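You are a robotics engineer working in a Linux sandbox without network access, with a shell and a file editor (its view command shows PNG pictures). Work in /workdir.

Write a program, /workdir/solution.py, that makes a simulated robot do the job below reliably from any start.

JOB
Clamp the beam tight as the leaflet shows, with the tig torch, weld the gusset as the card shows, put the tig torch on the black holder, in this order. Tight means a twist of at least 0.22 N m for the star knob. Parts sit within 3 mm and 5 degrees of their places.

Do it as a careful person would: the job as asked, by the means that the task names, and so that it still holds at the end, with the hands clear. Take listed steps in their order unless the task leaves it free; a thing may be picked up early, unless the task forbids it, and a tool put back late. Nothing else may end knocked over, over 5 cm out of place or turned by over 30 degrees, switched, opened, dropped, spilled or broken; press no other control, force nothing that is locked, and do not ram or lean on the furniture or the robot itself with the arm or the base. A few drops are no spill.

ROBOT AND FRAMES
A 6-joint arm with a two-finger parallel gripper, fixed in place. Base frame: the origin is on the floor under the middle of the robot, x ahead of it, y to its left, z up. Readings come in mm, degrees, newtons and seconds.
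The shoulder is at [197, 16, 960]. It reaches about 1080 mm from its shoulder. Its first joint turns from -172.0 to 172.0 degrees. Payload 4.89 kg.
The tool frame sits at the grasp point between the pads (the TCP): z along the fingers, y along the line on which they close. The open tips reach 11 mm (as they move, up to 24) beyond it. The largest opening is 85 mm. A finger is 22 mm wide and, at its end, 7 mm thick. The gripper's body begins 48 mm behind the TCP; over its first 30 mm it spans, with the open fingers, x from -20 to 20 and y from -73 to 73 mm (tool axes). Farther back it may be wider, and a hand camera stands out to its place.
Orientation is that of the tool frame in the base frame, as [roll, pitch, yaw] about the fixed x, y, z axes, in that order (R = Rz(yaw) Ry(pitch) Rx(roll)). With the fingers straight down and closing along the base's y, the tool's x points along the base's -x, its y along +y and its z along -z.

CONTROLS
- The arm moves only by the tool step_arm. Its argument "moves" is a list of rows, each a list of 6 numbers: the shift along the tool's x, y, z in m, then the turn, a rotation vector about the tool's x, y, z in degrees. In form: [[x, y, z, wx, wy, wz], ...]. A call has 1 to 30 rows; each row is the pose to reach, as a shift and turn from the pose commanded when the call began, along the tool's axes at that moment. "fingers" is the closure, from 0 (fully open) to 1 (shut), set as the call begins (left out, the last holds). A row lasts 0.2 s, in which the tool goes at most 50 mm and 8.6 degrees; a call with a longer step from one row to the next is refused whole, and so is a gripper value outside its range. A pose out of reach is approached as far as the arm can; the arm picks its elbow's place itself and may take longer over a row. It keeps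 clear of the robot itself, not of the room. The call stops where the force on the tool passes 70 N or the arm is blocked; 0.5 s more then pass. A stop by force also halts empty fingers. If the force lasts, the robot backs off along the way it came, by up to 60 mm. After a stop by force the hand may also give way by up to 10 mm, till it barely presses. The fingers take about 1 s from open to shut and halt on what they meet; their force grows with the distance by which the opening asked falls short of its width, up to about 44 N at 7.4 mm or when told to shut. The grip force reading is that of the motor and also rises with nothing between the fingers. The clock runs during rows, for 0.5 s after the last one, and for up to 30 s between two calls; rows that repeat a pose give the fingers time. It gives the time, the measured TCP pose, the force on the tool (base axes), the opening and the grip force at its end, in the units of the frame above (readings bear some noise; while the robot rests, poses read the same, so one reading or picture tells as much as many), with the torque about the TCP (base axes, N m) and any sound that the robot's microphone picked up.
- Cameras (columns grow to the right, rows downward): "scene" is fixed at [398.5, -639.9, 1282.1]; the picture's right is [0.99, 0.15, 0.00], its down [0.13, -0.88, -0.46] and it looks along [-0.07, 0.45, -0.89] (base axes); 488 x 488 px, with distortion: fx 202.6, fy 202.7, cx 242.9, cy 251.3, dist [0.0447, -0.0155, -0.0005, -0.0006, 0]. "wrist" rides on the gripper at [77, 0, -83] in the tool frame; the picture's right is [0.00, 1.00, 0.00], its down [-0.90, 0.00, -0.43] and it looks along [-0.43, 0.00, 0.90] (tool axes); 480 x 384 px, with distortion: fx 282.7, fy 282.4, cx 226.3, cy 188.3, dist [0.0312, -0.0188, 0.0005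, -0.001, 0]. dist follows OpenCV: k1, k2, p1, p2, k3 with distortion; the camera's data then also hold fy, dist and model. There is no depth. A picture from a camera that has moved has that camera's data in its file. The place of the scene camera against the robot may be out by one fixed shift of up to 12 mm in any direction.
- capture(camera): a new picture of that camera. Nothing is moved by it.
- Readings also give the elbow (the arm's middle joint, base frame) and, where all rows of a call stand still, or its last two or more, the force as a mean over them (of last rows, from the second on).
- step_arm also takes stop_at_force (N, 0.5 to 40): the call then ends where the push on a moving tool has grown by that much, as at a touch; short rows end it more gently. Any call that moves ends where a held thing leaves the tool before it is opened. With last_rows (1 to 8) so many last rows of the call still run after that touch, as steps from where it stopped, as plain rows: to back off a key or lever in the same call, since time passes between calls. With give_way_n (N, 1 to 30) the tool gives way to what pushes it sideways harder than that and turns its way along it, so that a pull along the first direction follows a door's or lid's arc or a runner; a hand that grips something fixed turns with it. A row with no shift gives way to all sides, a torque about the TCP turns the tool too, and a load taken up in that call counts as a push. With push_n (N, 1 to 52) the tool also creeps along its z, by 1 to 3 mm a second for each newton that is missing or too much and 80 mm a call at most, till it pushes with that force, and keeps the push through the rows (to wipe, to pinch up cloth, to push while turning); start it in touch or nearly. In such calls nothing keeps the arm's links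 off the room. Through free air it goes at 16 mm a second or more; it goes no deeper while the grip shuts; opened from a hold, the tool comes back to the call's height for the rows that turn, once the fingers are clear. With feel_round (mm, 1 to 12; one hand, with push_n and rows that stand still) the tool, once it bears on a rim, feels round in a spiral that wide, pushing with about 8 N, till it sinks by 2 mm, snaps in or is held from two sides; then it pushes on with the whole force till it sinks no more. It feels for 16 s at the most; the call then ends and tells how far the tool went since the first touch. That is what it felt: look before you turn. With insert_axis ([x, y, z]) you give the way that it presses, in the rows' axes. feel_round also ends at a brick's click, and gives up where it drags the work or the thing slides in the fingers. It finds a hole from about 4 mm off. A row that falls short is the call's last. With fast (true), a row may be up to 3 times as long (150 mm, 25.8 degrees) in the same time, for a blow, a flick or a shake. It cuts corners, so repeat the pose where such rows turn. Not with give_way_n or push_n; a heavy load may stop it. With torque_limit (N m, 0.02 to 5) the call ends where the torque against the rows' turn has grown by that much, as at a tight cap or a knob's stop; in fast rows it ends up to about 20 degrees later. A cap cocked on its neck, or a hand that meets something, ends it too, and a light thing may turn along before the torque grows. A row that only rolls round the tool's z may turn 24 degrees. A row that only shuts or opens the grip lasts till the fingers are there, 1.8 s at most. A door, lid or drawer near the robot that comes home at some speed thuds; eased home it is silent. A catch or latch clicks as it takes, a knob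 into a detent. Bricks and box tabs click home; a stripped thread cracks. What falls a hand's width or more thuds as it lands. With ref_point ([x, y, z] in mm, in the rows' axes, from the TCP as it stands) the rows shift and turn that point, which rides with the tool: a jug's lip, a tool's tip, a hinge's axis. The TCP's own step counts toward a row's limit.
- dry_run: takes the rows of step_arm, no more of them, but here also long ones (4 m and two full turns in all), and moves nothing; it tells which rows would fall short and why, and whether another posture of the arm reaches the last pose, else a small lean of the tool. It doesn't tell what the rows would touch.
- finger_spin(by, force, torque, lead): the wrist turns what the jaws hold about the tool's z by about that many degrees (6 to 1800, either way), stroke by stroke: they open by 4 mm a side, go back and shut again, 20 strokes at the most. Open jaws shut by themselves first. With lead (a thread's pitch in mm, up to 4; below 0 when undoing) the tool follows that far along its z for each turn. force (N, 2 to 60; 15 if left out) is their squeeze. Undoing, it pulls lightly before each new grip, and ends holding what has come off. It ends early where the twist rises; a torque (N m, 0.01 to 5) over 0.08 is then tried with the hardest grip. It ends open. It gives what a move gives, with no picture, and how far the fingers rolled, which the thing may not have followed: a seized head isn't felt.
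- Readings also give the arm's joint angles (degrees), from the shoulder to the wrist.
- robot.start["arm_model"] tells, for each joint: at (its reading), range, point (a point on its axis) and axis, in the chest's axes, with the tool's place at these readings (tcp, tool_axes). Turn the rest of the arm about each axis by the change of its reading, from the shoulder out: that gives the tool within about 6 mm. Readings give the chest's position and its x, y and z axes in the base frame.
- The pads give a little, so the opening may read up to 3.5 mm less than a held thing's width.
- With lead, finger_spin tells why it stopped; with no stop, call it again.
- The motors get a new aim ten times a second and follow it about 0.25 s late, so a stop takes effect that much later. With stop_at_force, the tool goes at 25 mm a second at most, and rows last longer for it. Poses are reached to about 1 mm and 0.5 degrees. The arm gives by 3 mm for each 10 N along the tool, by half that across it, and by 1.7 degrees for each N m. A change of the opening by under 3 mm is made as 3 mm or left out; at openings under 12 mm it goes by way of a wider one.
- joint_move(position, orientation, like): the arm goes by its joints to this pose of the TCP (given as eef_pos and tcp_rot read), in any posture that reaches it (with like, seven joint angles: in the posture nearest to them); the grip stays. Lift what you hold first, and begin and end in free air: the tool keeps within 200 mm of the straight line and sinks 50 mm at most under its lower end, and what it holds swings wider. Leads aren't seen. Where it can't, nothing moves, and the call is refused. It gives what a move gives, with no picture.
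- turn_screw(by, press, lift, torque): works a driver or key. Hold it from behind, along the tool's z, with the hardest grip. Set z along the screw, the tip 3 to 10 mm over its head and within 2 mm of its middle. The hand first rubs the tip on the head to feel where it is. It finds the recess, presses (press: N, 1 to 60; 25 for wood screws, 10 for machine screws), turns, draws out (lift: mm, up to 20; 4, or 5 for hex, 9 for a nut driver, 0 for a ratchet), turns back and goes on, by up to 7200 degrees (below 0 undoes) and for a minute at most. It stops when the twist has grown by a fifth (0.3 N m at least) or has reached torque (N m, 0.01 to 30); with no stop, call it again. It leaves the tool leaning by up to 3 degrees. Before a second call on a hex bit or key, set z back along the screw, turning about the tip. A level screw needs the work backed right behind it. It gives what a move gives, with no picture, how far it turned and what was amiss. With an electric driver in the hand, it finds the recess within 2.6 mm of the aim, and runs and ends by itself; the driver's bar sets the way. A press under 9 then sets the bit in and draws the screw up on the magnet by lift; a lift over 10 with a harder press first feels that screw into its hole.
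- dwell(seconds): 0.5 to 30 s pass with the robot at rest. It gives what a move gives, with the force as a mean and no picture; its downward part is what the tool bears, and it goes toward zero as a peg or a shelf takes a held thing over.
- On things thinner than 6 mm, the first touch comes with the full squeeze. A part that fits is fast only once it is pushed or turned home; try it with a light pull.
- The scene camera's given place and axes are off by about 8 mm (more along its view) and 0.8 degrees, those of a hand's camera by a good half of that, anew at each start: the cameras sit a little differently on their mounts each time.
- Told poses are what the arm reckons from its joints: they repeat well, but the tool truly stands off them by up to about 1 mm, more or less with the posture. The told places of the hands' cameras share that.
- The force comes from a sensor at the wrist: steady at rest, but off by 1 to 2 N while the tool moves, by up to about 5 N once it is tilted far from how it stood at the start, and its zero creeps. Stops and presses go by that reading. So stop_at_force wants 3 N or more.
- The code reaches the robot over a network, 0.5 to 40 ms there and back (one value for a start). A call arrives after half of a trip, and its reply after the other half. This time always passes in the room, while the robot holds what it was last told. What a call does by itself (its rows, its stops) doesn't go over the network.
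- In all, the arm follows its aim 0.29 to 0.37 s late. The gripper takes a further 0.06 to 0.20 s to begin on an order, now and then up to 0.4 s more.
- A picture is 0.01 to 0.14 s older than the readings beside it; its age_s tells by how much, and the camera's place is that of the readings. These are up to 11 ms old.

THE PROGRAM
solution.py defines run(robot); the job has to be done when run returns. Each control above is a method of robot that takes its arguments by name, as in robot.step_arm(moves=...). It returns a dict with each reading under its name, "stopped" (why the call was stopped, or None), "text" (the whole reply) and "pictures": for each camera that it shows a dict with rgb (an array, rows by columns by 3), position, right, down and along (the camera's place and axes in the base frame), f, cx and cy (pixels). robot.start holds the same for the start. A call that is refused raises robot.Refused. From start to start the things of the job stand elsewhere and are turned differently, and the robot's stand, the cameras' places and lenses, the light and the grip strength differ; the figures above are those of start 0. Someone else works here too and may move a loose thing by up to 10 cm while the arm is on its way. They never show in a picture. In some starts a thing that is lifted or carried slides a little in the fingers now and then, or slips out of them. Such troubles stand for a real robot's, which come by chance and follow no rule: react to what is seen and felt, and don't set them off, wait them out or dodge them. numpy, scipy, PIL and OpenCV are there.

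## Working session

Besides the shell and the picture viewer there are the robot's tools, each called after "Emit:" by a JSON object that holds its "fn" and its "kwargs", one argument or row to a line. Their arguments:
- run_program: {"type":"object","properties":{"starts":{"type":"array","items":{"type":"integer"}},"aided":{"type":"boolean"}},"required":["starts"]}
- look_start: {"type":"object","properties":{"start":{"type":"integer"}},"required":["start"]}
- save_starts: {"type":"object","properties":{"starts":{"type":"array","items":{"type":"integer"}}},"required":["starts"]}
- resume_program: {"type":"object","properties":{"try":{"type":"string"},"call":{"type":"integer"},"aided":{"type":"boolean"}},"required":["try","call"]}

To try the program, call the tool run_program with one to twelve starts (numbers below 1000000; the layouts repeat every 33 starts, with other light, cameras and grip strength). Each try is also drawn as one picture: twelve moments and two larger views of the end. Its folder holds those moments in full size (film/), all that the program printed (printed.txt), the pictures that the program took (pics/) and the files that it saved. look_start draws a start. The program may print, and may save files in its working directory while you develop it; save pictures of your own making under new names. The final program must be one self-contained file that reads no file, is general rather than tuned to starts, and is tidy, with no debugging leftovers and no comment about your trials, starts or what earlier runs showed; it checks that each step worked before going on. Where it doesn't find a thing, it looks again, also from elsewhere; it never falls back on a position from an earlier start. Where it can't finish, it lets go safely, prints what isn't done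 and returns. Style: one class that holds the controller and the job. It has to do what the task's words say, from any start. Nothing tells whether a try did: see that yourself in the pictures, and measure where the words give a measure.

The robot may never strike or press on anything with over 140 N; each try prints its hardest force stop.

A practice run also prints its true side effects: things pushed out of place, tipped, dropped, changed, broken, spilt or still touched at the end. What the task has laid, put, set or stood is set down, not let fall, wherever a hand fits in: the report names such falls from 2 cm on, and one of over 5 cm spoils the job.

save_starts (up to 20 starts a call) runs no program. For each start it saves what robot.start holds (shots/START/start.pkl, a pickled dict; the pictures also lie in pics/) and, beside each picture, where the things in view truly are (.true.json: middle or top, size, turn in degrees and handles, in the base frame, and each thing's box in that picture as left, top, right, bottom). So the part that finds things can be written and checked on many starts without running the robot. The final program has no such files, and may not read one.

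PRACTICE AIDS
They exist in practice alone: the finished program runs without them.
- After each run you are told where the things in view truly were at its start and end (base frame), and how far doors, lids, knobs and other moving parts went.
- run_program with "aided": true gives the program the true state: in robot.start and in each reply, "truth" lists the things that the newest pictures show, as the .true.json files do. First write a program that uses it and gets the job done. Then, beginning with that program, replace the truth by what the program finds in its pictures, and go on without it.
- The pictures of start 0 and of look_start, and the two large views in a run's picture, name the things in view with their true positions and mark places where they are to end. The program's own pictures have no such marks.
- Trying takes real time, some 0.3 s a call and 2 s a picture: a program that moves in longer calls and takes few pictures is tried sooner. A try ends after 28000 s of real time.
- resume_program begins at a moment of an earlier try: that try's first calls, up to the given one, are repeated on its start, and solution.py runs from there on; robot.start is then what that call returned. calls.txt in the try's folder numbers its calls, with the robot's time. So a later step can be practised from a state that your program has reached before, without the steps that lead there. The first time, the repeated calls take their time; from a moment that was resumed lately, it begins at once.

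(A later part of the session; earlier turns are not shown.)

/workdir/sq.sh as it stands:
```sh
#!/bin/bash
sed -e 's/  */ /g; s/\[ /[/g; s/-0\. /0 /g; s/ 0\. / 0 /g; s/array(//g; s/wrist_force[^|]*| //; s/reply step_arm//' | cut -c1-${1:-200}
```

```bash
cd /workdir; cat src/c2_find.py src/dev.py
```

```text
CELL, DIRECTIONS, BORDER = 1.5, 8, 112
PINCH = shift(z=12)


def bench_grey(views):
    """The colour that the bench has in these pictures."""
    grid = level_grid(-240, 180, -480, 560, BENCH, 12)
    seen = np.vstack([sample(v.image, project(v, grid))[sample(v.free, project(v, grid)) > 0.99] for v in views])
    return np.median(seen / np.maximum(seen.mean(1, keepdims=True), 0.01), 0)


def likeness(rgb, colour, grey):
    """How near pixels come to a colour, from 0 to 1. A glint counts as shiny metal."""
    red, green, blue = np.moveaxis(np.log(np.maximum(rgb / grey, 0.02)), -1, 0)
    near = np.exp(-((red - green - colour[0]) / colour[2]) ** 2 - ((blue - green - colour[1]) / colour[3]) ** 2)
    return np.where((colour is SHINY) & (blue > 0.33), 1, near * (green > -1.7)).astype(np.float32)


def level_maps(views, area, z, colour, grey):
    """How well the views agree, at each cell of a level, on an edge of each direction and on a colour."""
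    grid = level_grid(*area, z, CELL)
    total, weights = np.zeros((DIRECTIONS + 1, *grid.shape[:2]), np.float32), np.full(grid.shape[:2], 0.3, np.float32)
    for view in views:
        local = apply(inv(view.pose), grid[::8, ::8])
        inside = np.argwhere(sample(view.free, pixels(view, local)) * (local[..., 2] < 480) > 0) * 8
        if not len(inside):
            continue
        patch = tuple(slice(max(lo - 8, 0), hi + 8) for lo, hi in zip(inside.min(0), inside.max(0)))
        local = apply(inv(view.pose), grid[patch])
        uv = pixels(view, local)
        level = sample(view.image, uv)
        weight = sample(view.free, uv) * np.minimum(300 / np.linalg.norm(local, axis=2), 1).astype(np.float32) ** 3
        dx, dy = (cv2.Sobel(level, -1, *order, scale=1 / 8) for order in ((0, 1), (1, 0)))
        xx, yy, xy = (cv2.transform(a * b, np.ones((1, 3))) for a, b in ((dx, dx), (dy, dy), (dx, dy)))
        energy = xx + yy + 1e-9
        strength = weight * np.sqrt(energy) / (np.sqrt(energy) + 0.04)
        for k, angle in enumerate(np.arange(DIRECTIONS) * 2 * np.pi / DIRECTIONS):
            across = 0.5 + (0.5 * (yy - xx) * float(np.cos(angle)) - xy * float(np.sin(angle))) / energy
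            total[k][patch] += strength * (across * across) ** 2
        total[-1][patch] += weight * likeness(cv2.blur(level, (2, 2)), colour, grey.astype(np.float32))
        weights[patch] += weight
    return [np.pad(np.round(255 * m / weights).astype(np.uint16), BORDER) for m in total]


def top_edges(shape):
    """60 samples of the level edges that show from above, shared fairly between their directions."""
    s = facing(shape, np.array([0, 0, 5000.0]))[0]
    s = s[np.abs(s[:, 5]) < 0.6]
    group = np.round(np.arctan2(s[:, 4], s[:, 3]) / np.pi * 4).astype(int) % 4
    share = np.cumsum(np.bincount(group)[group] ** -0.5)
    return s[np.searchsorted(share, (np.arange(60) + 0.5) / 60 * share[-1])]


def guesses(levels, area, of_kind, rest, floor, most):
    """The poses at which a part, lying in one way on a level floor, best matches the maps."""
    s = top_edges(placed(of_kind.shape, rest))
    inner = s[:, :3] - 3 * unit((s[:, 6:9] + s[:, 9:12]) * [1, 1, 0])
    solid = np.flatnonzero(np.abs(s[:, 6:9] + s[:, 9:12]).sum(1) > 0.1)[::2]
    maps = [levels(3 * round((floor + z) / 3)) for z in s[:, 2]]
    rows, columns = np.array(maps[0][0].shape) - 2 * BORDER

    def added(layers, points):
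        total = np.zeros((rows, columns), np.uint16)
        for layer, (i, j) in zip(layers, np.round(points[:, :2] / CELL).astype(int) + BORDER):
            total += layer[i:i + rows, j:j + columns]
        return total * np.float32(1 / 255 / len(points))

    best, best_yaw = np.zeros((2, rows, columns), np.float32)
    for yaw in np.arange(0, 360 if tilt(rest) > 1 else of_kind.period, min(170 / of_kind.reach, 15)):
        ways = np.round((np.degrees(np.arctan2(s[:, 4], s[:, 3])) + yaw) / 180 * DIRECTIONS).astype(int) % DIRECTIONS
        edges = added([level[way] for level, way in zip(maps, ways)], apply(turn(z=yaw), s[:, :3]))
        score = edges * (0.2 + added([maps[k][-1] for k in solid], apply(turn(z=yaw), inner[solid])))
        best_yaw[score > best] = yaw
        best = np.maximum(best, score)
    return [(best[i, j], flat(area[0] + i * CELL, area[2] + j * CELL, floor, best_yaw[i, j]) @ rest)
            for i, j in peaks(best, 0.1, 11, most)]


def without(view, bodies, outlines=()):
    """The view with these bodies, and the edges of those outlines, masked out."""
    mask = np.zeros(view.free.shape, np.uint8)
    for corners in (c for body in bodies for c in body.corners):
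        local = apply(inv(view.pose), corners)
        if local[:, 2].min() > 10:
            cv2.fillConvexPoly(mask, cv2.convexHull(pixels(view, local).round().astype(np.int32)), 1)
    for shape in outlines:
        local = apply(inv(view.pose), facing(shape, view.pose[:3, 3])[0][:, :3])
        for uv in pixels(view, local[local[:, 2] > 10]).round().astype(int).tolist():
            cv2.circle(mask, uv, 1, 1, -1)
    return Record(**{**vars(view), "free": view.free * (1 - cv2.dilate(mask, np.ones((3, 3))))})


def clear_of(view, points, blockers):
    """Which points the view shows."""
    local = apply(inv(view.pose), points)
    shown = (sample(view.free, pixels(view, local)[None])[0] > 0.99) & (local[:, 2] > 20)
    shown[shown] = ~hidden(points[shown], view.pose[:3, 3], blockers, 0.0)
    return shown


def best_views(views, points, count):
    """The views that show these points largest."""
    merits = [clear_of(v, points, ()) @ np.linalg.norm(points - v.pose[:3, 3], axis=1) ** -2.0 for v in views]
    return {k for k in np.argsort(merits)[-count:] if merits[k] > 0.1 * max(merits)}


def examine(views, of_kind, pose, spread, others, grey, reaches=(5, 4, 2.5, 1.5, 1.5)):
    """Fits a part to the best views, and rates how well its edges and its colour are borne out."""
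    middle, inner = apply(pose, of_kind.middle), apply(pose, of_kind.inner)
    pieces = [inner[of_kind.inner[:, 1] * side > 120] for side in (1, -1)] if of_kind.long else []
    views = [views[k] for k in best_views(views, inner, 5 - len(pieces)).union(*(best_views(views, p, 3) for p in pieces))]
    blockers = [planes for planes, _, _ in solids_near(others, middle - of_kind.reach - 70, middle + of_kind.reach + 70)]
    fit = fit_pose(views, of_kind.shape, pose, shift(*middle), spread, blockers, reaches)
    top = apply(fit.pose, of_kind.inner[inner[:, 2] >= np.percentile(inner[:, 2], 75 * (of_kind is PINS))])
    colours = [sample(v.image, project(v, top)[None])[0][clear_of(v, top, blockers)] for v in views]
    fit.colour = likeness(np.vstack(colours + [np.zeros((1, 3))]), of_kind.colour, grey).mean()
    fit.merit = (fit.seen > 15) * fit.support * (0.5 + fit.colour)
    fit.sure = fit.merit > 0.42
    return fit


def leeway(of_kind, pose, rise=0.0, rock=0.0):
    """How far a part may be off a pose: three shifts and three turns."""
    swing = min(150 / of_kind.reach, 10)
    return [3, 3, rise, rock * swing, rock * swing, 0 if of_kind is PINS and tilt(pose) < 10 else swing]


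def by_its_ends(views, shape, pose):
    """The pose of a long part, moved along its length to where its ends show best."""
    ends = shape_of(shape.samples[np.abs(shape.samples[:, 1]) > 145], shape.solids, shape.corners)
    views = [views[k] for y in (-160, 160) for k in best_views(views, apply(pose, [(0, y - 20, 12), (0, y + 20, 12)]), 3)]
    fits = [fit_pose(views, ends, pose @ shift(y=y), pose, [0, 4, 0, 0, 0, 0], reaches=(4, 2, 1.5)) for y in range(-24, 25, 6)]
    return max(fits, key=lambda f: f.support).pose


def refined(views, of_kind, pose, others, grey):
    """The fit of a part as it lies on the level, or tilted where that is clearly better."""
    level = examine(views, of_kind, pose, leeway(of_kind, pose, 1.0), others, grey)
    if level.support < 0.27:
        return level
    if of_kind.long:
        level = examine(views, of_kind, by_its_ends(views, of_kind.shape, level.pose), leeway(of_kind, pose, 1.0), others, grey)
    tilted = examine(views, of_kind, level.pose, leeway(of_kind, pose, 3.0, 1.0), others, grey)
    hover = apply(level.pose, np.vstack(of_kind.shape.corners))[:, 2].min() - BENCH
    if hover < 1.3:
        level = examine(views, of_kind, shift(z=-hover) @ level.pose, leeway(of_kind, pose), others, grey, reaches=(2, 1.5))
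    if 10 < tilt(pose) < 80:
        tilted.merit -= 0.06
        return tilted
    return tilted if tilted.support > level.support + 0.1 and apart(tilted.pose, level.pose)[1] > 6 else level


def fit_held(view, shape, hold, spread=(1, 0.1, 1, 0, 2, 0), reaches=(2.5, 1.5, 1.5)):
    """Refines the pose of a shape in the tool frame."""
    fit = fit_pose([view], shape, view.tool @ hold, view.tool @ PINCH, spread, (), reaches)
    fit.hold = inv(view.tool) @ fit.pose
    return fit


def landmarks(view, shape, hold):
    """The fit of those edges of a held part that show well and would betray a slide, or None if they are too few."""
    rough = fit_held(view, shape, hold, np.ones(6), (4, 2.5, 1.5))
    found = edge_matches(view, shape, inv(view.pose) @ rough.pose, (), 2.0)
    if found is None:
        return None
    keep = (found.contrast > 0.6) & (np.abs(found.offset) < 1.2) & (np.abs(found.samples[:, 3:6] @ hold[1, :3]) > 0.45)
    marks = shape_of(found.samples[keep], shape.solids, shape.corners)
    fit = fit_held(view, marks, rough.hold)
    return Record(shape=marks, **vars(fit)) if fit.seen > 5 else None


def slide_in_hand(view, marks):
    """How a held part has slid and swung between the pads since its landmarks were noted, or None if it hasn't."""
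    best = fit_held(view, marks.shape, marks.hold)
    most = best.support + 0.15
    for (x, z), swing in product(((0, 0), (0, 4), (3, 0), (-3, 0)), (0, 4, -4, 8, -8, 13, -13)):
        fit = fit_held(view, marks.shape, shift(x, 0, z) @ about(PINCH[:3, 3], turn(y=swing)) @ marks.hold, reaches=(5, 3, 1.5, 1.5))
        merit = fit.support - np.abs(twist(inv(PINCH) @ fit.hold @ inv(marks.hold) @ PINCH)) @ [0.01, 0, 0.005, 0, 0.003, 0]
        if merit > most and fit.seen > 0.6 * marks.seen:
            best, most = fit, merit
    corners = np.vstack(marks.shape.corners)
    moved = np.linalg.norm(apply(best.hold, corners) - apply(marks.hold, corners), axis=1).max()
    return untwist(twist(best.hold @ inv(marks.hold)) * [1, 0, 1, 0, 1, 0]) if best.support > 0.3 and moved > 2 else None


def dimmed(view):
    """The view without glints, which drown the faint outline of a lying pin."""
    local = cv2.medianBlur(np.clip(128 * view.image, 0, 255).astype(np.uint8), 41) / np.float32(128)
    return Record(**{**vars(view), "edges": np.minimum(view.image, 1.1 * local)})


def overlap(part, shapes):
    """How deep a part lies in the shapes. The spigot of a pin in a hole doesn't count."""
    inner = np.vstack([part.kind.inner, part.kind.middle])
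    if part.kind is PINS and np.linalg.norm(SOCKETS - part.pose[:2, 3], axis=1).min() < 3:
        inner = inner[inner[:, 2] > 16]
    return -clearance(apply(part.pose, inner), shapes, 2.0)


def find_parts(views, area, wanted, known, grey, anywhere=False):
    """Finds the wanted parts (a list of kinds) besides the known things.

    As a rule they are taken to stand on the bench; with anywhere they may as well have fallen, or lie on the jig.
    """
    found, clutter = [], [HOLDER] + [JIG] * (not anywhere)
    outlines = [PIN_RACK, BAR_RACK, BENCH_TOP] + [JIG, RINGS] * anywhere
    views = [without(v, [t.body for t in known] + clutter, outlines) for v in views]
    rounds = [slice(None)] if anywhere else [slice(1), slice(1, None)]
    for of_kind, rests in product((TORCHES, STRAPS, KNOBS, GUSSETS, TUBES, BARS, RIBS, PINS), rounds):
        missing = sum(k is of_kind for k in wanted) - sum(t.kind is of_kind for t in found)
        if missing <= 0:
            continue
        clean = [without(v, [t.body for t in found]) for v in views]
        dim = lru_cache(None)(lambda: [dimmed(v) for v in clean])
        levels = lru_cache(None)(lambda z: level_maps(clean, area, z, of_kind.colour, grey))
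        floors = lambda rest: [BENCH] + [BENCH + 5] * (of_kind is PINS and rest is PINS.rests[0]) + [0, 24] * anywhere
        options = [g for rest in of_kind.rests[rests] for floor in floors(rest)
                   for g in guesses(levels, area, of_kind, rest, floor, missing + 2)]
        fits = [refined(dim() if of_kind is PINS and tilt(pose) > 10 else clean, of_kind, pose, (), grey)
                for _, pose in sorted(options, key=lambda g: -g[0])[:2 * missing + 7]]
        for fit in sorted(fits, key=lambda f: -f.merit):
            part = thing(of_kind, fit.pose)
            good = missing and fit.sure and overlap(part, FIXTURES + [t.body for t in known + found]) < 4
            if DEBUG: DEBUG('   ', of_kind.name, apply(fit.pose, of_kind.middle).round(), round(tilt(fit.pose)), round(yaw_of(fit.pose @ turn(y=-90 * (tilt(fit.pose) > 10)))), f'{fit.support:.2f} {fit.colour:.2f} {fit.seen:.0f}', round(overlap(part, FIXTURES + [t.body for t in known + found]), 1), good)
            if good:
                found.append(part)
                missing -= 1
    return found
DEBUG = None

import pickle,time,traceback
np.set_printoptions(suppress=True,linewidth=200,precision=1)
NAMES={'locating pin':(PINS,22.5,0),'short square tube':(TUBES,12.5,90),'flat bar':(BARS,12.5,90),'channel rib':(RIBS,12.5,0),'gusset':(GUSSETS,13,90),'clamp strap':(STRAPS,6,0),'star knob':(KNOBS,12.5,0)}
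KINDS={k.name:k for k in KIT+(TORCHES,)}
def pz(p): return np.r_[p[:3,3],yaw_of(p),tilt(p)]
class Dev(WeldJob):
    def __init__(s,robot):
        super().__init__(robot); s.log=[]; s.tag=''; s.truth=robot.start.get('truth'); s.ncall=0; s.states={}
        class R:
            def __getattr__(_,k):
                f=getattr(robot,k)
                if not callable(f) or k=='Refused': return f
                def g(**a):
                    o=f(**a); s.ncall+=1
                    if k=='capture': s.truth=o.get('truth'); s.pic=o['pictures'][a['camera']]
                    elif k!='step_arm' or o['stopped'] and "row's line" not in o['text'] or 'push_n' in a or 'heard' in o['text'] or 'sound' in o['text'] or 'reach' in o['text']: s.say('   reply',k,' | '.join(l for l in o['text'].split('\n') if not l.startswith(('chest','elbow','joint','t:','wrist_torque','grip_f'))))
                    return o
                return g
        s.robot=R(); s.out=open('dev.txt','w')
        g=globals(); ex,rf=examine,refined
        g['DEBUG']=lambda *a:s.say(' .',*a) if s.tag.startswith('loc') and float(a[5].split()[0])>0.3 else None
        def ex2(views,k,pose,*a,**kw):
            f=ex(views,k,pose,*a,**kw); s.fit=(pose,f); return f
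        g['examine']=ex2
    def say(s,*a): print(f'[{s.ncall} t={s.reply["t"]:.0f}]',*a,file=s.out,flush=True)
    def fitmsg(s,frame=None):
        p,f=s.fit; d=twist(inv(p)@f.pose); return f'd{d} sup {f.support:.2f} col {f.colour:.2f} seen {f.seen:.0f}'
    def look(s):
        v=super().look()
        s.log.append(dict(tag=s.tag,call=s.ncall,pic=s.pic,pose=v.pose,tool=v.tool,opening=v.opening,frame=s.frame,truth=s.truth,hold=s.load.hold if s.load else None,part=getattr(s,'cur',None),things=[(t.kind.name,t.pose) for t in s.things()]))
        return v
    def checkpoint(s):
        s.states[s.ncall]=dict(frame=s.frame,aim=s.aim,opening=s.opening,mounts=s.mounts[:40],correction=s.correction,grey=s.grey,loose=[(t.kind.name,t.pose) for t in s.loose],seated=[(t.kind.name,t.pose) for t in s.seated])
    def restore(s,d):
        for k in('frame','aim','opening','mounts','correction','grey'): setattr(s,k,d[k])
        s.loose,s.seated=([thing(KINDS[n],p) for n,p in d[k]] for k in('loose','seated')); s.margin=4; s.fixed=FIXTURES+SURROUNDINGS
    def dump(s): pickle.dump(s.log,open('log.pkl','wb')); pickle.dump(s.states,open('states.pkl','wb'))
    def calibrate(s):
        if RESUME: s.restore(RESUME); return None
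        s.tag='cal'; v=super().calibrate(); s.say('cal',twist(s.correction),twist(s.frame)); return v
    def survey(s,views=()):
        if views is None: return
        s.tag='survey'; t0=time.time(); super().survey(views); s.say('survey missing',[k.name for k in s.missing()],[(t.kind.name,pz(t.pose)) for t in s.loose if tilt(t.pose)>3],round(time.time()-t0))
    def install(s,k,place):
        if any(t.kind is k and apart(t.pose,place)[0]<3 for t in s.seated): return
        s.checkpoint(); s.say('=====',k.name,place[:2,3]); return super().install(k,place)
    def weld(s):
        s.checkpoint(); s.say('===== weld'); return super().weld()
    def next_move(s,k,place):
        t0=time.time(); p=super().next_move(k,place)
        if p and p.grip is None: s.say('plan PUSH',pz(p.part.pose),pz(p.place),pz(p.start),f'c{p.cost:.1f} {time.time()-t0:.0f}s')
        elif p: s.say('plan','PARK '+str(pz(p.place)) if p.parking else '',p.part.kind.name,pz(p.part.pose),f'c{p.cost:.1f} lean {tilt(p.grip.tool):.0f}/{tilt(p.place@inv(p.grip.hold)):.0f} skew {p.grip.skew} open {p.opening:.0f}/{p.release:.0f} {time.time()-t0:.0f}s')
        return p
    def locate(s,part,anywhere=False):
        s.tag='loc '+part.kind.name; s.cur=(part.kind.name,part.pose); old=list(s.loose); r=super().locate(part,anywhere)
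        new=[t for t in s.loose if not any(t is o for o in old)]
        s.say('locate',part.kind.name,pz(part.pose),'->','close' if r else 'WIDE',[pz(t.pose) for t in new],s.fitmsg()); return r
    def sight(s,part,spread):
        s.cur=(part.kind.name,part.pose); f=super().sight(part,spread); s.say(' ',s.tag,s.fitmsg()); return f
    def take(s,plan):
        s.tag='hover '+plan.part.kind.name; r=super().take(plan)
        s.say('  take',r,s.reply['width'],*(('hold dev',twist(s.load.hold@inv(plan.grip.hold))) if r else ())); return r
    def true_hold(s):
        L=s.load; mid=apply(s.frame@s.tool()@L.hold,L.kind.middle)
        c=[t for t in s.truth or () if 'centre' in t and np.linalg.norm(np.array(t['centre'])-mid)<40 and (NAMES.get(t['name'],[TORCHES if 'torch' in t['name'] else None])[0] is L.kind)]
        return f"true {(s.frame@s.tool())[:3,:3].T@(np.array(c[0]['centre'])-mid)} tilt {c[0]['tilt']}/{tilt(s.tool()@L.hold):.0f}" if c else ''
    def slid(s):
        s.tag='held '+s.load.kind.name; h=s.load.hold
        if s.load.kind.long: s.look()
        r=super().slid(); s.say('  held',twist(s.load.hold@inv(h)),f'w {s.reply["width"]}',s.true_hold(),'CHANGED' if r else ''); return r
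    def fingers(s,o):
        super().fingers(o)
        if o==0 and s.tag.startswith('hover'): s.tag='grasped'+s.tag[5:]
    def rise(s,h,*a):
        if s.load and s.tag.startswith('grasped'):
            if s.load.kind.long: s.look()
            m=s.load.marks; s.say('  grasped',f'sup {m.support:.2f} n {m.seen:.0f}' if m else 'nomarks',f'w {s.reply["width"]}',s.true_hold()); s.tag='lift'
        return super().rise(h,*a)
    def seam_brightness(s):
        s.tag='seam'; b=super().seam_brightness(); s.say('  seam',(b*100).round().astype(int).tolist()); return b
    def touch(s,*a):
        r=super().touch(*a); s.say('  touch',a,r,s.reply.get('mean force'),(s.tool()@s.load.hold@TORCH_HEAD)[:3,3]); return r
    def tighten(s,place):
        r=super().tighten(place); s.say('  TIGHT',r,'h %.1f'%s.height(place)); return r
    def feel(s,goal,step,force):
        r=super().feel(goal,step,force)
        if not r: s.say('   felt at',(s.tool()-goal)[:3,3],'F',s.frame[:3,:3].T@s.reply['wrist_force'],'T',(s.frame[:3,:3].T@s.reply['wrist_torque']*100).round())
        return r
    def lower(s,place,enough):
        r=super().lower(place,enough); s.say('  lower',r,twist(inv(place)@s.tool()@s.load.hold)); return r
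    def sits(s,part):
        s.tag='sits '+part.kind.name; r=super().sits(part)
        if not r or s.log[-1]['call']!=s.ncall or s.opening==85: s.say('  SITS',r,s.fitmsg())
        return r
    def put_torch_back(s,plan):
        super().put_torch_back(plan); s.tag='end'; s.look_at(((-10,0,25),150,0,0),((-10,0,25),260,0,-20))
RESUME=None
def run(robot):
    a=Dev(robot)
    try: a.run()
    except Exception: a.say(traceback.format_exc()); raise
    finally: a.dump()
```

```bash
cd /workdir; cat rep.sh; W=170 ./rep.sh 024_start88 | tail -80; ls runs/024_start88
```

```text
#!/bin/bash
# unusual lines of a dev log
python3 - "$@" <<'P' | ./sq.sh ${W:-210}
import sys,re
for f in sys.argv[1:]:
    print('##',f)
    for l in open(f'runs/{f}/dev.txt'):
        l=l.rstrip()
        nums=lambda s:[float(x) for x in re.findall(r'-?\d+\.?\d*',s)]
        show=False
        if re.search(r'\]  \. ',l) or '=====' in l or ' cal ' in l: continue
        if 'survey' in l: show=True
        elif '] plan' in l: show='PARK' in l or 'PUSH' in l or float(re.search(r' c([\d.]+)',l)[1])>2.5
        elif '] locate' in l: show='WIDE' in l
        elif 'hover' in l or '  sits' in l:
            d=nums(l[l.index(' d['):]); show=max(map(abs,d[:3]))>1.6 or max(map(abs,d[3:6]))>2.5 or d[6]<0.42
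        elif 'grasped' in l or ' held ' in l and 'thing left' not in l:
            t=nums(l[l.index('true'):])if 'true' in l else [0]*5
            show='CHANGED' in l or (max(map(abs,t[:3]))>2.2+('w 22' in l) or abs(t[3]-t[4])>2.5)
        elif ' take ' in l: show='False' in l
        elif 'felt at' in l: show=False
        elif ' lower ' in l:
            d=nums(l[l.index('lower'):]); show='False' in l or (abs(d[2])>1.6 and not 5<d[2]<8) or max(abs(d[0]),abs(d[1]))>1.6
        elif 'reply' in l: show=not('rolled' in l and ('stopped' not in l or 'rose to the torque' in l) and 'heard' not in l or 'sank and bears' in l)
        elif 'seam' in l:
            d=nums(l[l.index('seam'):]); l=l[:l.index('seam')]+f'seam {min(d)}..{max(d)}'; show=True
        elif 'TIGHT' in l: show='False' in l or abs(float(l.split()[-1]))>2.5
        else: show=True
        if show: print(l)
P
## 024_start88
[68 t=86] survey missing [] [] 75
[176 t=266] locate square tube [-183. 29.2 -18. 178.4 0 ] -> WIDE [[-183.1, 29.4, -18. , 178.4, 0 ])] d[0 0 0. 0 0. 0.] sup 0.62 col 0.75 seen 1205
[192 t=287] locate square tube [-183.1 29.4 -18. 178.4 0 ] -> WIDE [[-182.9, 29.5, -18. , 178.4, 0 ])] d[0 0 0. 0 0. 0.] sup 0.62 col 0.74 seen 1199
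[208 t=307] locate square tube [-182.9 29.5 -18. 178.4 0 ] -> WIDE [[-183.1, 29.5, -18. , 178.4, 0 ])] d[0 0 0. 0 0. 0.] sup 0.62 col 0.74 seen 1194
[224 t=327] locate square tube [-183.1 29.5 -18. 178.4 0 ] -> WIDE [[-183.1, 29.5, -18. , 178.4, 0 ])] d[0 0 0 0. 0 0.] sup 0.63 col 0.74 seen 1193
[240 t=348] locate square tube [-183.1 29.5 -18. 178.4 0 ] -> WIDE [[-183.1, 29.4, -18. , 178.4, 0 ])] d[0 0 0 0. 0 0.] sup 0.62 col 0.74 seen 1203
[252 t=364]  eef_pos: [619.7, -71.1, 800.9] | tcp_rot: [179.8, -0.2, 88.4] | width: 0.0 | stopped in row 4: the held thing left the tool; the commanded pose is now the me
[274 t=398] locate square tube [-181.2 28.7 14.4 178.4 0.3] -> WIDE [[-181.2, 28.7, -18. , 178.5, 0 ])] d[-0.6 -0.7 0.7 0.2 2.8 0 ] sup 0.51 col 0.70 seen 1066
[274 t=398] take False 84.8
[290 t=420] locate square tube [-181.2 28.7 -18. 178.5 0 ] -> WIDE [[-181.1, 28.8, -18. , 178.5, 0 ])] d[0 0 0. 0 0. 0.] sup 0.60 col 0.76 seen 1200
[303 t=438]  eef_pos: [753.2, -97.4, 830.6] | tcp_rot: [180.0, 0.0, 89.5] | width: 0.0 | stopped in row 8: the held thing left the tool; the commanded pose is now the mea
[325 t=473] locate square tube [-47.8 2.5 44.4 179.5 0 ] -> WIDE [[-94. , 12. , -18. , -0.3, 0 ])] d[-2.3 4. 0.2 0 0. 0.5] sup 0.26 col 0.64 seen 470
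[325 t=473] plan PARK [-210. 20. -18. -180. 0.] flat bar [-126.8 20. -15.2 -180. 0 ] c5.8 lean 0/0 skew 0 open 17/16 124s
[329 t=509] plan PARK [-210. 20. -18. 180. 0.] flat bar [-126.2 19.7 -16.7 180. 0 ] c6.8 lean 3/3 skew 0 open 14/16 110s
[339 t=552] held [0. 0 0. 0 0. -0.] w 8.1 true [0.5 0.3 -3.2] tilt 0/0
[341 t=555] lower True [-0.9 0.3 -2.9 0 0.1 0 ]
calls.txt
dev.txt
film
film.png
log.pkl
pics
printed.txt
solution.py
states.pkl
```

```bash
cd /workdir; sed -n '/===== square/,$p' runs/024_start88/dev.txt | ./sq.sh 230 | head -90
```

```text
[159 t=246] ===== square tube [-29. 0.]
[159 t=246] plan square tube [-183. 29.2 -18. 178.4 0 ] c0.2 lean 0/0 skew 0 open 39/33 0s
[176 t=266] . square tube [-183. 29. -5.] 0 178 0.62 0.75 1205 -22.1 True
[176 t=266] . square tube [-183. 29. -5.] 0 178 0.62 0.75 1205 14.5 0
[176 t=266] . square tube [-183. 29. -5.] 0 178 0.62 0.75 1205 14.5 0
[176 t=266] locate square tube [-183. 29.2 -18. 178.4 0 ] -> WIDE [[-183.1, 29.4, -18. , 178.4, 0 ])] d[0 0 0. 0 0. 0.] sup 0.62 col 0.75 seen 1205
[176 t=266] plan square tube [-183.1 29.4 -18. 178.4 0 ] c0.2 lean 0/0 skew 0 open 39/33 0s
[192 t=287] . square tube [-183. 30. -5.] 0 178 0.62 0.74 1199 -21.9 True
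[192 t=287] . square tube [-183. 30. -5.] 0 178 0.62 0.74 1199 14.5 0
[192 t=287] . square tube [-183. 30. -5.] 0 178 0.62 0.74 1199 14.5 0
[192 t=287] locate square tube [-183.1 29.4 -18. 178.4 0 ] -> WIDE [[-182.9, 29.5, -18. , 178.4, 0 ])] d[0 0 0. 0 0. 0.] sup 0.62 col 0.74 seen 1199
[192 t=287] plan square tube [-182.9 29.5 -18. 178.4 0 ] c0.2 lean 0/0 skew 0 open 39/33 0s
[208 t=307] . square tube [-183. 29. -5.] 0 178 0.62 0.74 1194 -22.0 True
[208 t=307] . square tube [-183. 29. -5.] 0 178 0.62 0.74 1194 14.5 0
[208 t=307] . square tube [-183. 29. -5.] 0 178 0.62 0.74 1194 14.5 0
[208 t=307] locate square tube [-182.9 29.5 -18. 178.4 0 ] -> WIDE [[-183.1, 29.5, -18. , 178.4, 0 ])] d[0 0 0. 0 0. 0.] sup 0.62 col 0.74 seen 1194
[208 t=307] plan square tube [-183.1 29.5 -18. 178.4 0 ] c0.2 lean 0/0 skew 0 open 39/33 0s
[224 t=327] . square tube [-183. 30. -5.] 0 178 0.63 0.74 1193 -22.0 True
[224 t=327] . square tube [-183. 30. -5.] 0 178 0.63 0.74 1193 14.5 0
[224 t=327] . square tube [-183. 34. -5.] 0 178 0.58 0.71 1195 14.5 0
[224 t=327] locate square tube [-183.1 29.5 -18. 178.4 0 ] -> WIDE [[-183.1, 29.5, -18. , 178.4, 0 ])] d[0 0 0 0. 0 0.] sup 0.63 col 0.74 seen 1193
[224 t=327] plan square tube [-183.1 29.5 -18. 178.4 0 ] c0.2 lean 0/0 skew 0 open 39/33 0s
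[240 t=348] . square tube [-183. 29. -5.] 0 178 0.62 0.74 1203 -22.0 True
[240 t=348] . square tube [-183. 29. -5.] 0 178 0.62 0.74 1203 14.5 0
[240 t=348] . square tube [-183. 29. -5.] 0 178 0.62 0.74 1203 14.5 0
[240 t=348] locate square tube [-183.1 29.5 -18. 178.4 0 ] -> WIDE [[-183.1, 29.4, -18. , 178.4, 0 ])] d[0 0 0 0. 0 0.] sup 0.62 col 0.74 seen 1203
[240 t=348] plan square tube [-183.1 29.4 -18. 178.4 0 ] c0.2 lean 0/0 skew 0 open 39/33 0s
[244 t=355] locate square tube [-183.1 29.4 -18. 178.4 0 ] -> close [[-181.7, 29.5, -18. , 178.4, 0 ])] d[0.7 -0.6 0 0. 0 0 ] sup 0.49 col 0.79 seen 364
[244 t=355] plan square tube [-181.7 29.5 -18. 178.4 0 ] c0.2 lean 0/0 skew 0 open 39/33 0s
[247 t=360] hover square tube d[1.3 0 0. 0 0. 0 ] sup 0.80 col 0.69 seen 196
[251 t=364] grasped nomarks w 24.7 true [0.4 -0.5 0.6] tilt 0/0
[252 t=364]  eef_pos: [619.7, -71.1, 800.9] | tcp_rot: [179.8, -0.2, 88.4] | width: 0.0 | stopped in row 4: the held thing left the tool; the commanded pose is now the measured one
[274 t=398] . square tube [-181. 29. -5.] 0 179 0.61 0.75 1200 -20.4 True
[274 t=398] . square tube [-181. 29. -5.] 0 179 0.61 0.75 1200 14.5 0
[274 t=398] . square tube [-181. 33. -5.] 0 179 0.56 0.72 1205 14.5 0
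[274 t=398] . square tube [-185. 30. 6.] 0 179 0.45 0.68 1043 8.6 0
[274 t=398] . square tube [-185. 37. 6.] 0 -2 0.44 0.68 1070 12.0 0
[274 t=398] . square tube [-185. 37. 6.] 0 178 0.44 0.68 1067 12.1 0
[274 t=398] . square tube [-201. 60. 39.] 0 179 0.36 0.47 897 -19.6 0
[274 t=398] . square tube [-201. 60. 39.] 0 179 0.36 0.47 897 -19.3 0
[274 t=398] . square tube [-202. 0 39.] 0 179 0.35 0.46 912 -19.1 0
[274 t=398] locate square tube [-181.2 28.7 14.4 178.4 0.3] -> WIDE [[-181.2, 28.7, -18. , 178.5, 0 ])] d[-0.6 -0.7 0.7 0.2 2.8 0 ] sup 0.51 col 0.70 seen 1066
[274 t=398] take False 84.8
[274 t=398] plan square tube [-181.2 28.7 -18. 178.5 0 ] c0.2 lean 0/0 skew 0 open 39/33 0s
[290 t=420] . square tube [-181. 29. -5.] 0 179 0.60 0.76 1200 -20.3 True
[290 t=420] . square tube [-181. 29. -5.] 0 179 0.60 0.76 1200 14.5 0
[290 t=420] . square tube [-181. 35. -5.] 0 179 0.54 0.72 1205 14.5 0
[290 t=420] locate square tube [-181.2 28.7 -18. 178.5 0 ] -> WIDE [[-181.1, 28.8, -18. , 178.5, 0 ])] d[0 0 0. 0 0. 0.] sup 0.60 col 0.76 seen 1200
[290 t=420] plan square tube [-181.1 28.8 -18. 178.5 0 ] c0.2 lean 0/0 skew 0 open 39/33 0s
[294 t=427] locate square tube [-181.1 28.8 -18. 178.5 0 ] -> close [[-179.7, 28.7, -18. , 178.4, 0 ])] d[0.3 -0.5 0 0. 0 0 ] sup 0.48 col 0.79 seen 371
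[294 t=427] plan square tube [-179.7 28.7 -18. 178.4 0 ] c0.2 lean 0/0 skew 0 open 39/33 0s
[297 t=432] hover square tube d[1.3 0 0. 0 0. 0.1] sup 0.79 col 0.70 seen 196
[301 t=437] grasped nomarks w 24.7 true [0.3 -0.5 0.6] tilt 0/0
[302 t=438] take True 24.7 hold dev [-0.1 0 -0.2 0 0. 0 ]
[303 t=438]  eef_pos: [753.2, -97.4, 830.6] | tcp_rot: [180.0, 0.0, 89.5] | width: 0.0 | stopped in row 8: the held thing left the tool; the commanded pose is now the measured one
[325 t=473] . square tube [-94. 12. -5.] 0 0 0.67 0.61 502 -1.0 True
[325 t=473] . square tube [-94. 12. -5.] 0 0 0.67 0.61 502 14.5 0
[325 t=473] . square tube [-94. -33. -5.] 0 0 0.51 0.50 515 14.5 0
[325 t=473] . square tube [-98. 13. 12.] 0 180 0.47 0.55 346 7.5 0
[325 t=473] . square tube [-98. 0 11.] 0 180 0.44 0.55 344 8.3 0
[325 t=473] . square tube [-98. 0 12.] 0 180 0.44 0.54 345 7.5 0
[325 t=473] locate square tube [-47.8 2.5 44.4 179.5 0 ] -> WIDE [[-94. , 12. , -18. , -0.3, 0 ])] d[-2.3 4. 0.2 0 0. 0.5] sup 0.26 col 0.64 seen 470
[325 t=473] plan PARK [-210. 20. -18. -180. 0.] flat bar [-126.8 20. -15.2 -180. 0 ] c5.8 lean 0/0 skew 0 open 17/16 124s
[329 t=509] locate flat bar [-126.8 20. -15.2 -180. 0 ] -> close [[-126.2, 19.7, -16.7, 180. , 0 ])] d[-0.6 0.4 -2.4 0.3 0.2 -0.1] sup 0.66 col 0.74 seen 179
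[329 t=509] plan PARK [-210. 20. -18. 180. 0.] flat bar [-126.2 19.7 -16.7 180. 0 ] c6.8 lean 3/3 skew 0 open 14/16 110s
[332 t=544] hover flat bar d[0.4 0 0. 0 0. 0.2] sup 0.51 col 0.78 seen 151
[336 t=548] grasped nomarks w 8.1 true [0.5 0.1 -2.1] tilt 0/0
[337 t=550] take True 8.1 hold dev [-0.6 0 0.5 0 0. 0 ]
[339 t=552] held [0. 0 0. 0 0. -0.] w 8.1 true [0.5 0.3 -3.2] tilt 0/0 
[341 t=555] lower True [-0.9 0.3 -2.9 0 0.1 0 ]
[348 t=566] locate flat bar [-210. 20. -18. 180. 0.] -> close [[-209.6, 20.4, -18. , -180. , 0 ])] d[0.1 -0.2 0 0. 0 0. ] sup 0.70 col 0.68 seen 248
```

View /workdir/runs/024_start88/film.png

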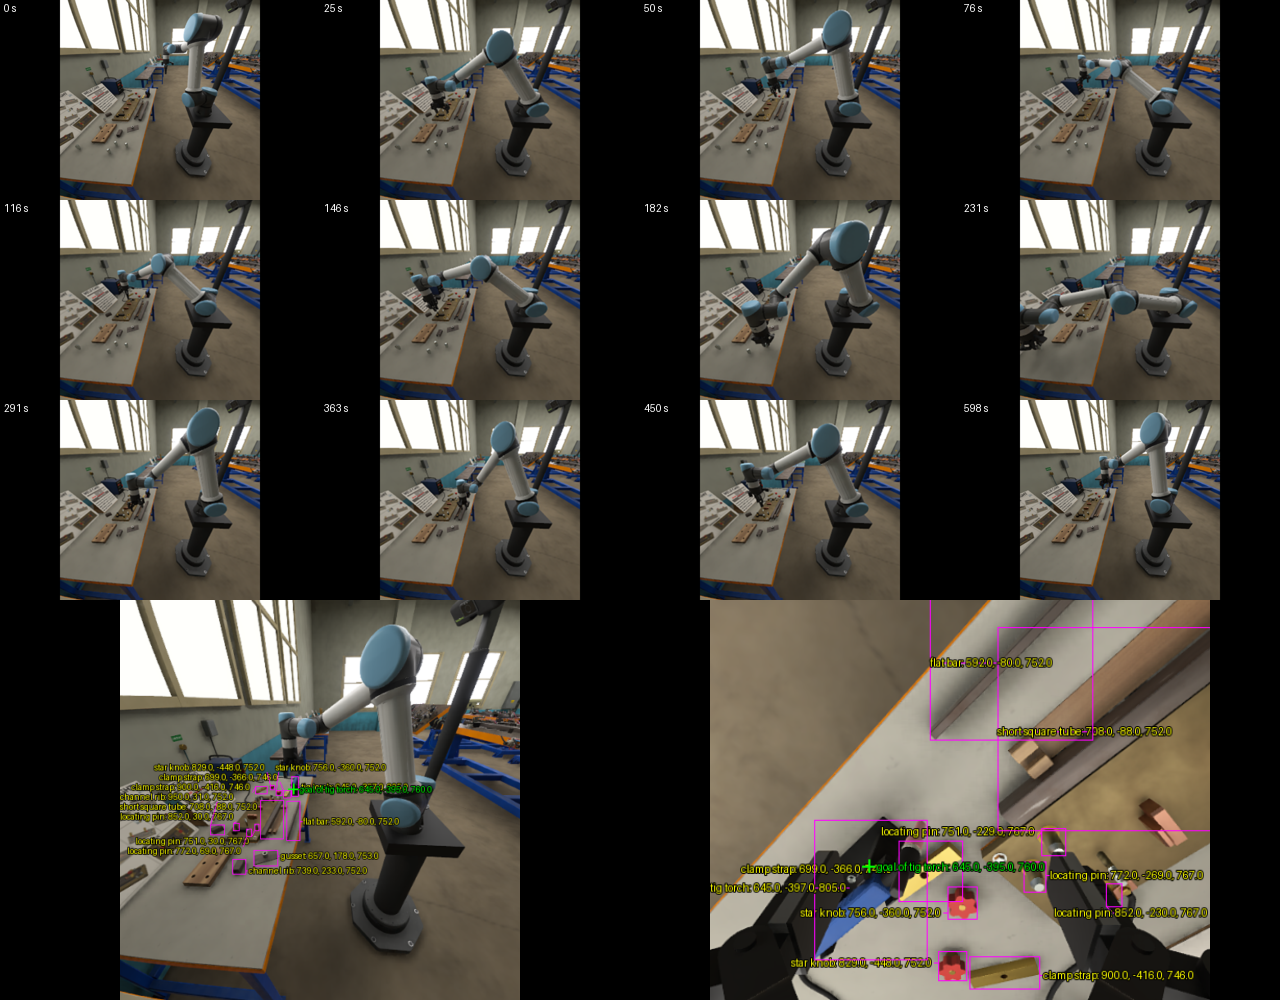

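```bash
cd /workdir; sed -n '/===== rib/,$p' runs/024_start93/dev.txt | grep -v '\]  \. ' | ./sq.sh 190 | head -120
```

```text
[220 t=363] ===== rib [8.5 -145. ]
[220 t=363] plan rib [-169.8 260.1 -18. 137. 0 ] c0.3 lean 0/0 skew 0 open 39/33 0s
[223 t=368] hover rib d[0.2 -0.4 0 0. 0 -0.2] sup 0.75 col 0.74 seen 72
[227 t=372] grasped sup 0.83 n 20 w 24.8 true [0.8 0 0.3] tilt 0/0
[228 t=374] take True 24.8 hold dev [-0.2 0 -0.4 0 0 0 ]
[230 t=380] held [0. 0 0 0. 0 -0.] w 24.8 true [0.8 0.2 0.3] tilt 0/0 
[232 t=386] felt at [-0.2 0.2 4. ] F [0.4 1. 0.8] T [1. 4. 3.]
[232 t=386] lower True [0.3 0.2 0 0. -0.2 0 ]
[235 t=389] sits rib d[-0.9 -0.3 0 0. 0 -0.4] sup 0.64 col 0.83 seen 48
[235 t=389] ===== rib [8.5 145. ]
[235 t=389] plan rib [-102. 423.4 -18. 150.6 0 ] c0.3 lean 0/0 skew 0 open 39/33 0s
[238 t=395] hover rib d[0.4 -0.1 0 0. 0 -0.2] sup 0.75 col 0.70 seen 72
[242 t=399] grasped sup 0.83 n 20 w 24.8 true [0.9 -0.4 0.2] tilt 0/0
[243 t=399]  eef_pos: [300.9, 687.5, 805.7] | tcp_rot: [-180.0, 0.4, 105.8] | width: 0.0 | stopped in row 5: the held thing left the tool; the commanded pose is now the measured one
[253 t=420] locate rib [-102.4 423.5 13.1 150.8 0.4] -> close [[-98.3, 422.3, -18. , 138.5, 0 ])] d[-0.4 -1.1 -3. 0 0. 1.7] sup 0.25 col 0.48 seen 315
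[253 t=420] take False 84.8
[253 t=420] plan rib [-98.3 422.3 -18. 138.5 0 ] c0.3 lean 0/0 skew 0 open 39/33 0s
[256 t=427] hover rib d[-0.1 -0.3 0 0. 0 0.4] sup 0.66 col 0.75 seen 72
[260 t=432] grasped sup 0.93 n 16 w 24.8 true [0.7 -0.3 -0.7] tilt 90/0
[261 t=433] take True 24.8 hold dev [-0.1 0 0.6 0 0. 0 ]
[263 t=439] held [0. 0 0. 0 0. -0.] w 24.8 true [1.2 -0.1 -0.1] tilt 90/0 
[265 t=443] felt at [0.4 0 21.1] F [0.3 0.1 0.6] T [1. -1. 0.]
[266 t=444] felt at [0. 0 21.1] F [-0.1 0.1 0.5] T [1. 0 0.]
[266 t=444] lower False [0. 0.4 17.1 -0.1 -0.1 0.1]
[269 t=449] felt at [-0.7 0.2 21. ] F [0.2 -0.4 0.7] T [8. -1. 0.]
[270 t=450] felt at [0. 0 21.] F [0.3 -0.8 1. ] T [14. 1. -1.]
[270 t=450] lower False [-0.2 -0.7 17. -0.1 -0.1 0.1]
[273 t=455] felt at [0.2 -0.2 21. ] F [-0.1 -0.8 0.1] T [14. -3. -1.]
[274 t=456] felt at [0. 0 21.] F [-0.6 -0.9 0.5] T [15. -6. -1.]
[274 t=456] lower False [0.3 0.2 17. -0.1 -0.1 0.1]
[277 t=460] felt at [-0.4 0.5 29. ] F [0.2 -0.9 0.3] T [13. -1. 2.]
[278 t=462] felt at [0. 0 28.8] F [0.1 -1.1 0.7] T [16. 1. 2.]
[278 t=462] lower False [-0.4 -0.5 24.8 -0.1 -0.1 -0.4]
[281 t=466] felt at [0.5 0 21. ] F [0.2 -0.5 0.7] T [10. -6. 1.]
[282 t=467] felt at [0. 0 21.] F [-0.5 -0.6 1.2] T [10. -16. 1.]
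[282 t=467] lower False [0. 0.6 17. 0.2 0 0.1]
[285 t=471] felt at [0.2 0.3 29. ] F [0. -0.8 0.7] T [9. 2. -2.]
[286 t=472] felt at [0.1 0 29. ] F [-0.1 -0.7 0.9] T [11. -7. -2.]
[286 t=472] lower False [-0.4 0.6 25. 0.4 0.2 0.2]
[289 t=476] felt at [0.8 0.1 29.1] F [-0.4 -0.6 0.8] T [9. -6. 1.]
[290 t=477] felt at [-0.7 0 29.1] F [-0.4 -1.1 0.9] T [14. -10. -1.]
[290 t=477] lower False [-0.2 0.2 25.1 0.2 0.2 0.2]
[293 t=482] felt at [0.6 -0.4 21. ] F [-0.4 -0.6 1. ] T [10. -8. 2.]
[294 t=483] felt at [0. 0 21.] F [0.1 -0.4 1. ] T [7. -6. 1.]
[294 t=483] lower False [0.2 0.7 17. 0.2 0.2 0.2]
[297 t=487] felt at [-0.1 -0.6 28.9] F [0.1 -0.7 0.3] T [11. -1. -1.]
[298 t=488] felt at [0.1 0.1 28.9] F [0.2 -0.4 0.8] T [6. 1. 0.]
[298 t=488] lower False [0.7 -0.2 24.9 -0.3 -0.2 -0.3]
[301 t=491] felt at [0.7 -0.2 28.7] F [0.7 -0.1 0.3] T [2. 6. -1.]
[302 t=493] felt at [0. 0 28.7] F [-0.3 -0.6 0.6] T [11. -4. -2.]
[302 t=493] lower False [0.3 0.7 24.7 0 -0.1 0.2]
[305 t=496] felt at [-0.8 0.1 28.9] F [0.8 -0.2 0.5] T [1. 8. -1.]
[306 t=498] felt at [0.1 -0.1 28.9] F [0.2 -0.6 0.7] T [11. 6. -2.]
[306 t=498] lower False [0 -0.8 24.9 -0.1 0 0.3]
[309 t=502] felt at [0.6 0.1 21.2] F [0.1 -0.6 1.1] T [9. -8. 1.]
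[310 t=504] felt at [-0.6 0 21.2] F [0.4 -0.5 1.2] T [6. -6. -1.]
[310 t=504] lower False [-0.1 0 17.2 0 0 -0.2]
[313 t=507] felt at [-0.5 0 29.1] F [-0.9 -0.5 0.7] T [6. -14. -3.]
[314 t=508] felt at [-0.1 -0.1 28.9] F [-0.3 -0.6 0.8] T [6. -9. -3.]
[314 t=508] lower False [0 -0.5 24.9 0.2 0.1 -0.2]
[317 t=512] held [0. 0 0. 0 0. -0.] w 24.4 true [0.7 -0.2 -0.1] tilt 91/0 
[319 t=516] felt at [0.3 -0.1 4.3] F [-0.4 -0.2 0.5] T [6. -9. -2.]
[319 t=516] lower True [0. 0.3 0.3 0 0.1 0 ]
[321 t=519] plan rib [-150. 200. -18. -90.2 0 ] c1.4 lean 20/20 skew 0 open 39/33 0s
[324 t=523] hover rib d[1.3 -0.9 0 0 0 0 ] sup 0.74 col 0.86 seen 66
[328 t=527] grasped sup 0.88 n 21 w 24.8 true [-0.6 -0.1 0 ] tilt 90/0
[329 t=529] take True 24.8 hold dev [0.3 0 0.1 0 0 0 ]
[331 t=532] held [0. 0 0 0 0 -0.] w 24.8 true [-0.6 -0.6 -0.2] tilt 90/0 
[333 t=535] felt at [0.4 0.1 28.7] F [-0.3 0 0.6] T [2. -6. 2.]
[334 t=536] felt at [0.1 0 28.7] F [-0.1 0.1 1.5] T [5. -12. 1.]
[334 t=536] lower False [-0.2 0.7 24.7 0.2 0.2 0.1]
[337 t=540] felt at [-0.1 0.2 28.8] F [0.2 0.4 1.3] T [1. -9. 2.]
[338 t=541] felt at [0.1 -0.1 28.8] F [0.2 0.5 1.2] T [-1. -6. 2.]
[338 t=541] lower False [0.1 0.1 24.8 0.2 -0.4 -0.4]
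[341 t=545] felt at [0.4 -0.3 28.7] F [0.2 0.1 1.1] T [6. -8. -1.]
[342 t=546] felt at [0. 0 28.7] F [0.1 0.1 0.8] T [5. -6. -1.]
[342 t=546] lower False [0.2 0.5 24.7 0.2 0.2 0.1]
[345 t=550] felt at [0.3 0.2 21. ] F [0.2 0.2 1.3] T [1. -1. 3.]
[346 t=552] felt at [0.1 -0.1 21. ] F [0.2 0.2 1.7] T [2. -1. 2.]
[346 t=552] lower False [-0.2 0.4 17. 0.1 0.2 0.1]
[349 t=556] felt at [0. -0.3 20.9] F [0.1 0.6 1.8] T [-1. -5. 5.]
[350 t=558] felt at [0.1 0.1 20.9] F [0.2 0.4 2. ] T [1. -8. 4.]
[350 t=558] lower False [0.4 0.1 16.9 0 -0.3 -0.3]
[353 t=561] felt at [0.4 0.3 29. ] F [0.1 0.3 1.4] T [-1. -8. 2.]
[354 t=563] felt at [0. 0 29.] F [-0.1 0.4 1.8] T [0. -11. 2.]
[354 t=563] lower False [-0.1 0.5 25. 0.1 -0.3 -0.3]
[357 t=566] felt at [0.3 -0.2 28.9] F [0.6 0.6 1.2] T [-4. -3. 4.]
[358 t=567] felt at [0. 0 28.9] F [0.6 0.6 1.5] T [-3. -3. 4.]
[358 t=567] lower False [0.1 0.4 24.9 0.1 0.2 0.2]
[361 t=572] felt at [0. -0.3 20.8] F [0.7 0.1 1.8] T [3. 4. 2.]
[362 t=573] felt at [0. 0 20.8] F [0.5 0.4 1.8] T [0. 0 3.]
[362 t=573] lower False [0.1 0 16.8 0 0.2 -0.3]
[365 t=577] felt at [0.2 -0.1 27.7] F [0.1 0.1 1.3] T [6. 1. 1.]
[366 t=578] felt at [0. 0 27.5] F [0.1 0.1 1.5] T [4. -1. 1.]
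[366 t=578] lower False [0.3 0.1 23.5 -0.2 -0.2 0.2]
[369 t=582] felt at [0.1 -0.1 27.2] F [-0.1 0.6 1.2] T [-4. -6. 4.]
[370 t=583] felt at [0.3 -0.1 27.5] F [0.8 0.3 1.6] T [1. 0 2.]
[370 t=583] lower False [0.2 0.4 23.5 0.1 -0.1 -0.3]
[373 t=587] felt at [-0.3 0.2 27.4] F [0.4 0.8 1.3] T [-4. -1. 4.]
[374 t=588] felt at [0.1 0.1 27.4] F [0.4 0.8 1.8] T [-4. 1. 4.]
[374 t=588] lower False [-0.3 -0.2 23.4 0 -0.1 -0.3]
[377 t=593] felt at [0.4 0.2 21. ] F [1. 0.6 1. ] T [-5. 6. 4.]
[378 t=594] felt at [0. 0 21.] F [0.8 0.4 1.2] T [-3. 4. 3.]
[378 t=594] lower False [-0.2 0.3 17. -0.1 -0.1 0.2]
[381 t=598] felt at [0.4 -0.4 29.1] F [0.1 0.5 1.3] T [0. -3. 4.]
[382 t=599] felt at [0.1 0.1 29.1] F [0.3 0.4 1.4] T [-1. -6. 4.]
[382 t=599] lower False [0.4 0.4 25.1 0 -0.1 0.2]
[385 t=603] held [0. 0 0 0 0 -0.] w 24.8 true [-0.9 -0.6 -0.7] tilt 90/0 
[387 t=607] felt at [0.3 0.5 4.1] F [0.6 0.4 1.3] T [-2. -1. 4.]
[387 t=607] lower True [-0.5 0.3 0.1 -0.1 -0.1 0 ]
[389 t=610] plan rib [-150. 200. -18. -89.8 0 ] c1.4 lean 20/20 skew 0 open 39/33 0s
[392 t=614] hover rib d[0.4 0.5 0 0. 0 -0.3] sup 0.72 col 0.79 seen 79
[396 t=619] grasped sup 0.86 n 19 w 24.8 true [-0.7 0.2 -0.5] tilt 90/0
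[397 t=621] take True 24.8 hold dev [0.5 0 -0.1 0 0 0 ]
[399 t=624] held [0. 0 0 0 0 -0.] w 24.8 true [-0.9 -0.5 0.4] tilt 90/0 
[401 t=628] felt at [-0.2 0.2 21.2] F [-0.1 -1.3 1. ] T [19. -1. 4.]
[402 t=629] felt at [0.1 -0.1 21.2] F [-0.2 -1.5 0.8] T [21. -7. 5.]
[402 t=629] lower False [0.1 0 17.2 0.2 -0.3 0.2]
[405 t=633] felt at [0.4 0.1 28.8] F [-0.6 -0.9 0.4] T [11. -14. 2.]
[406 t=634] felt at [-0.4 0 28.6] F [-0.9 -1.5 1. ] T [19. -9. 6.]
```

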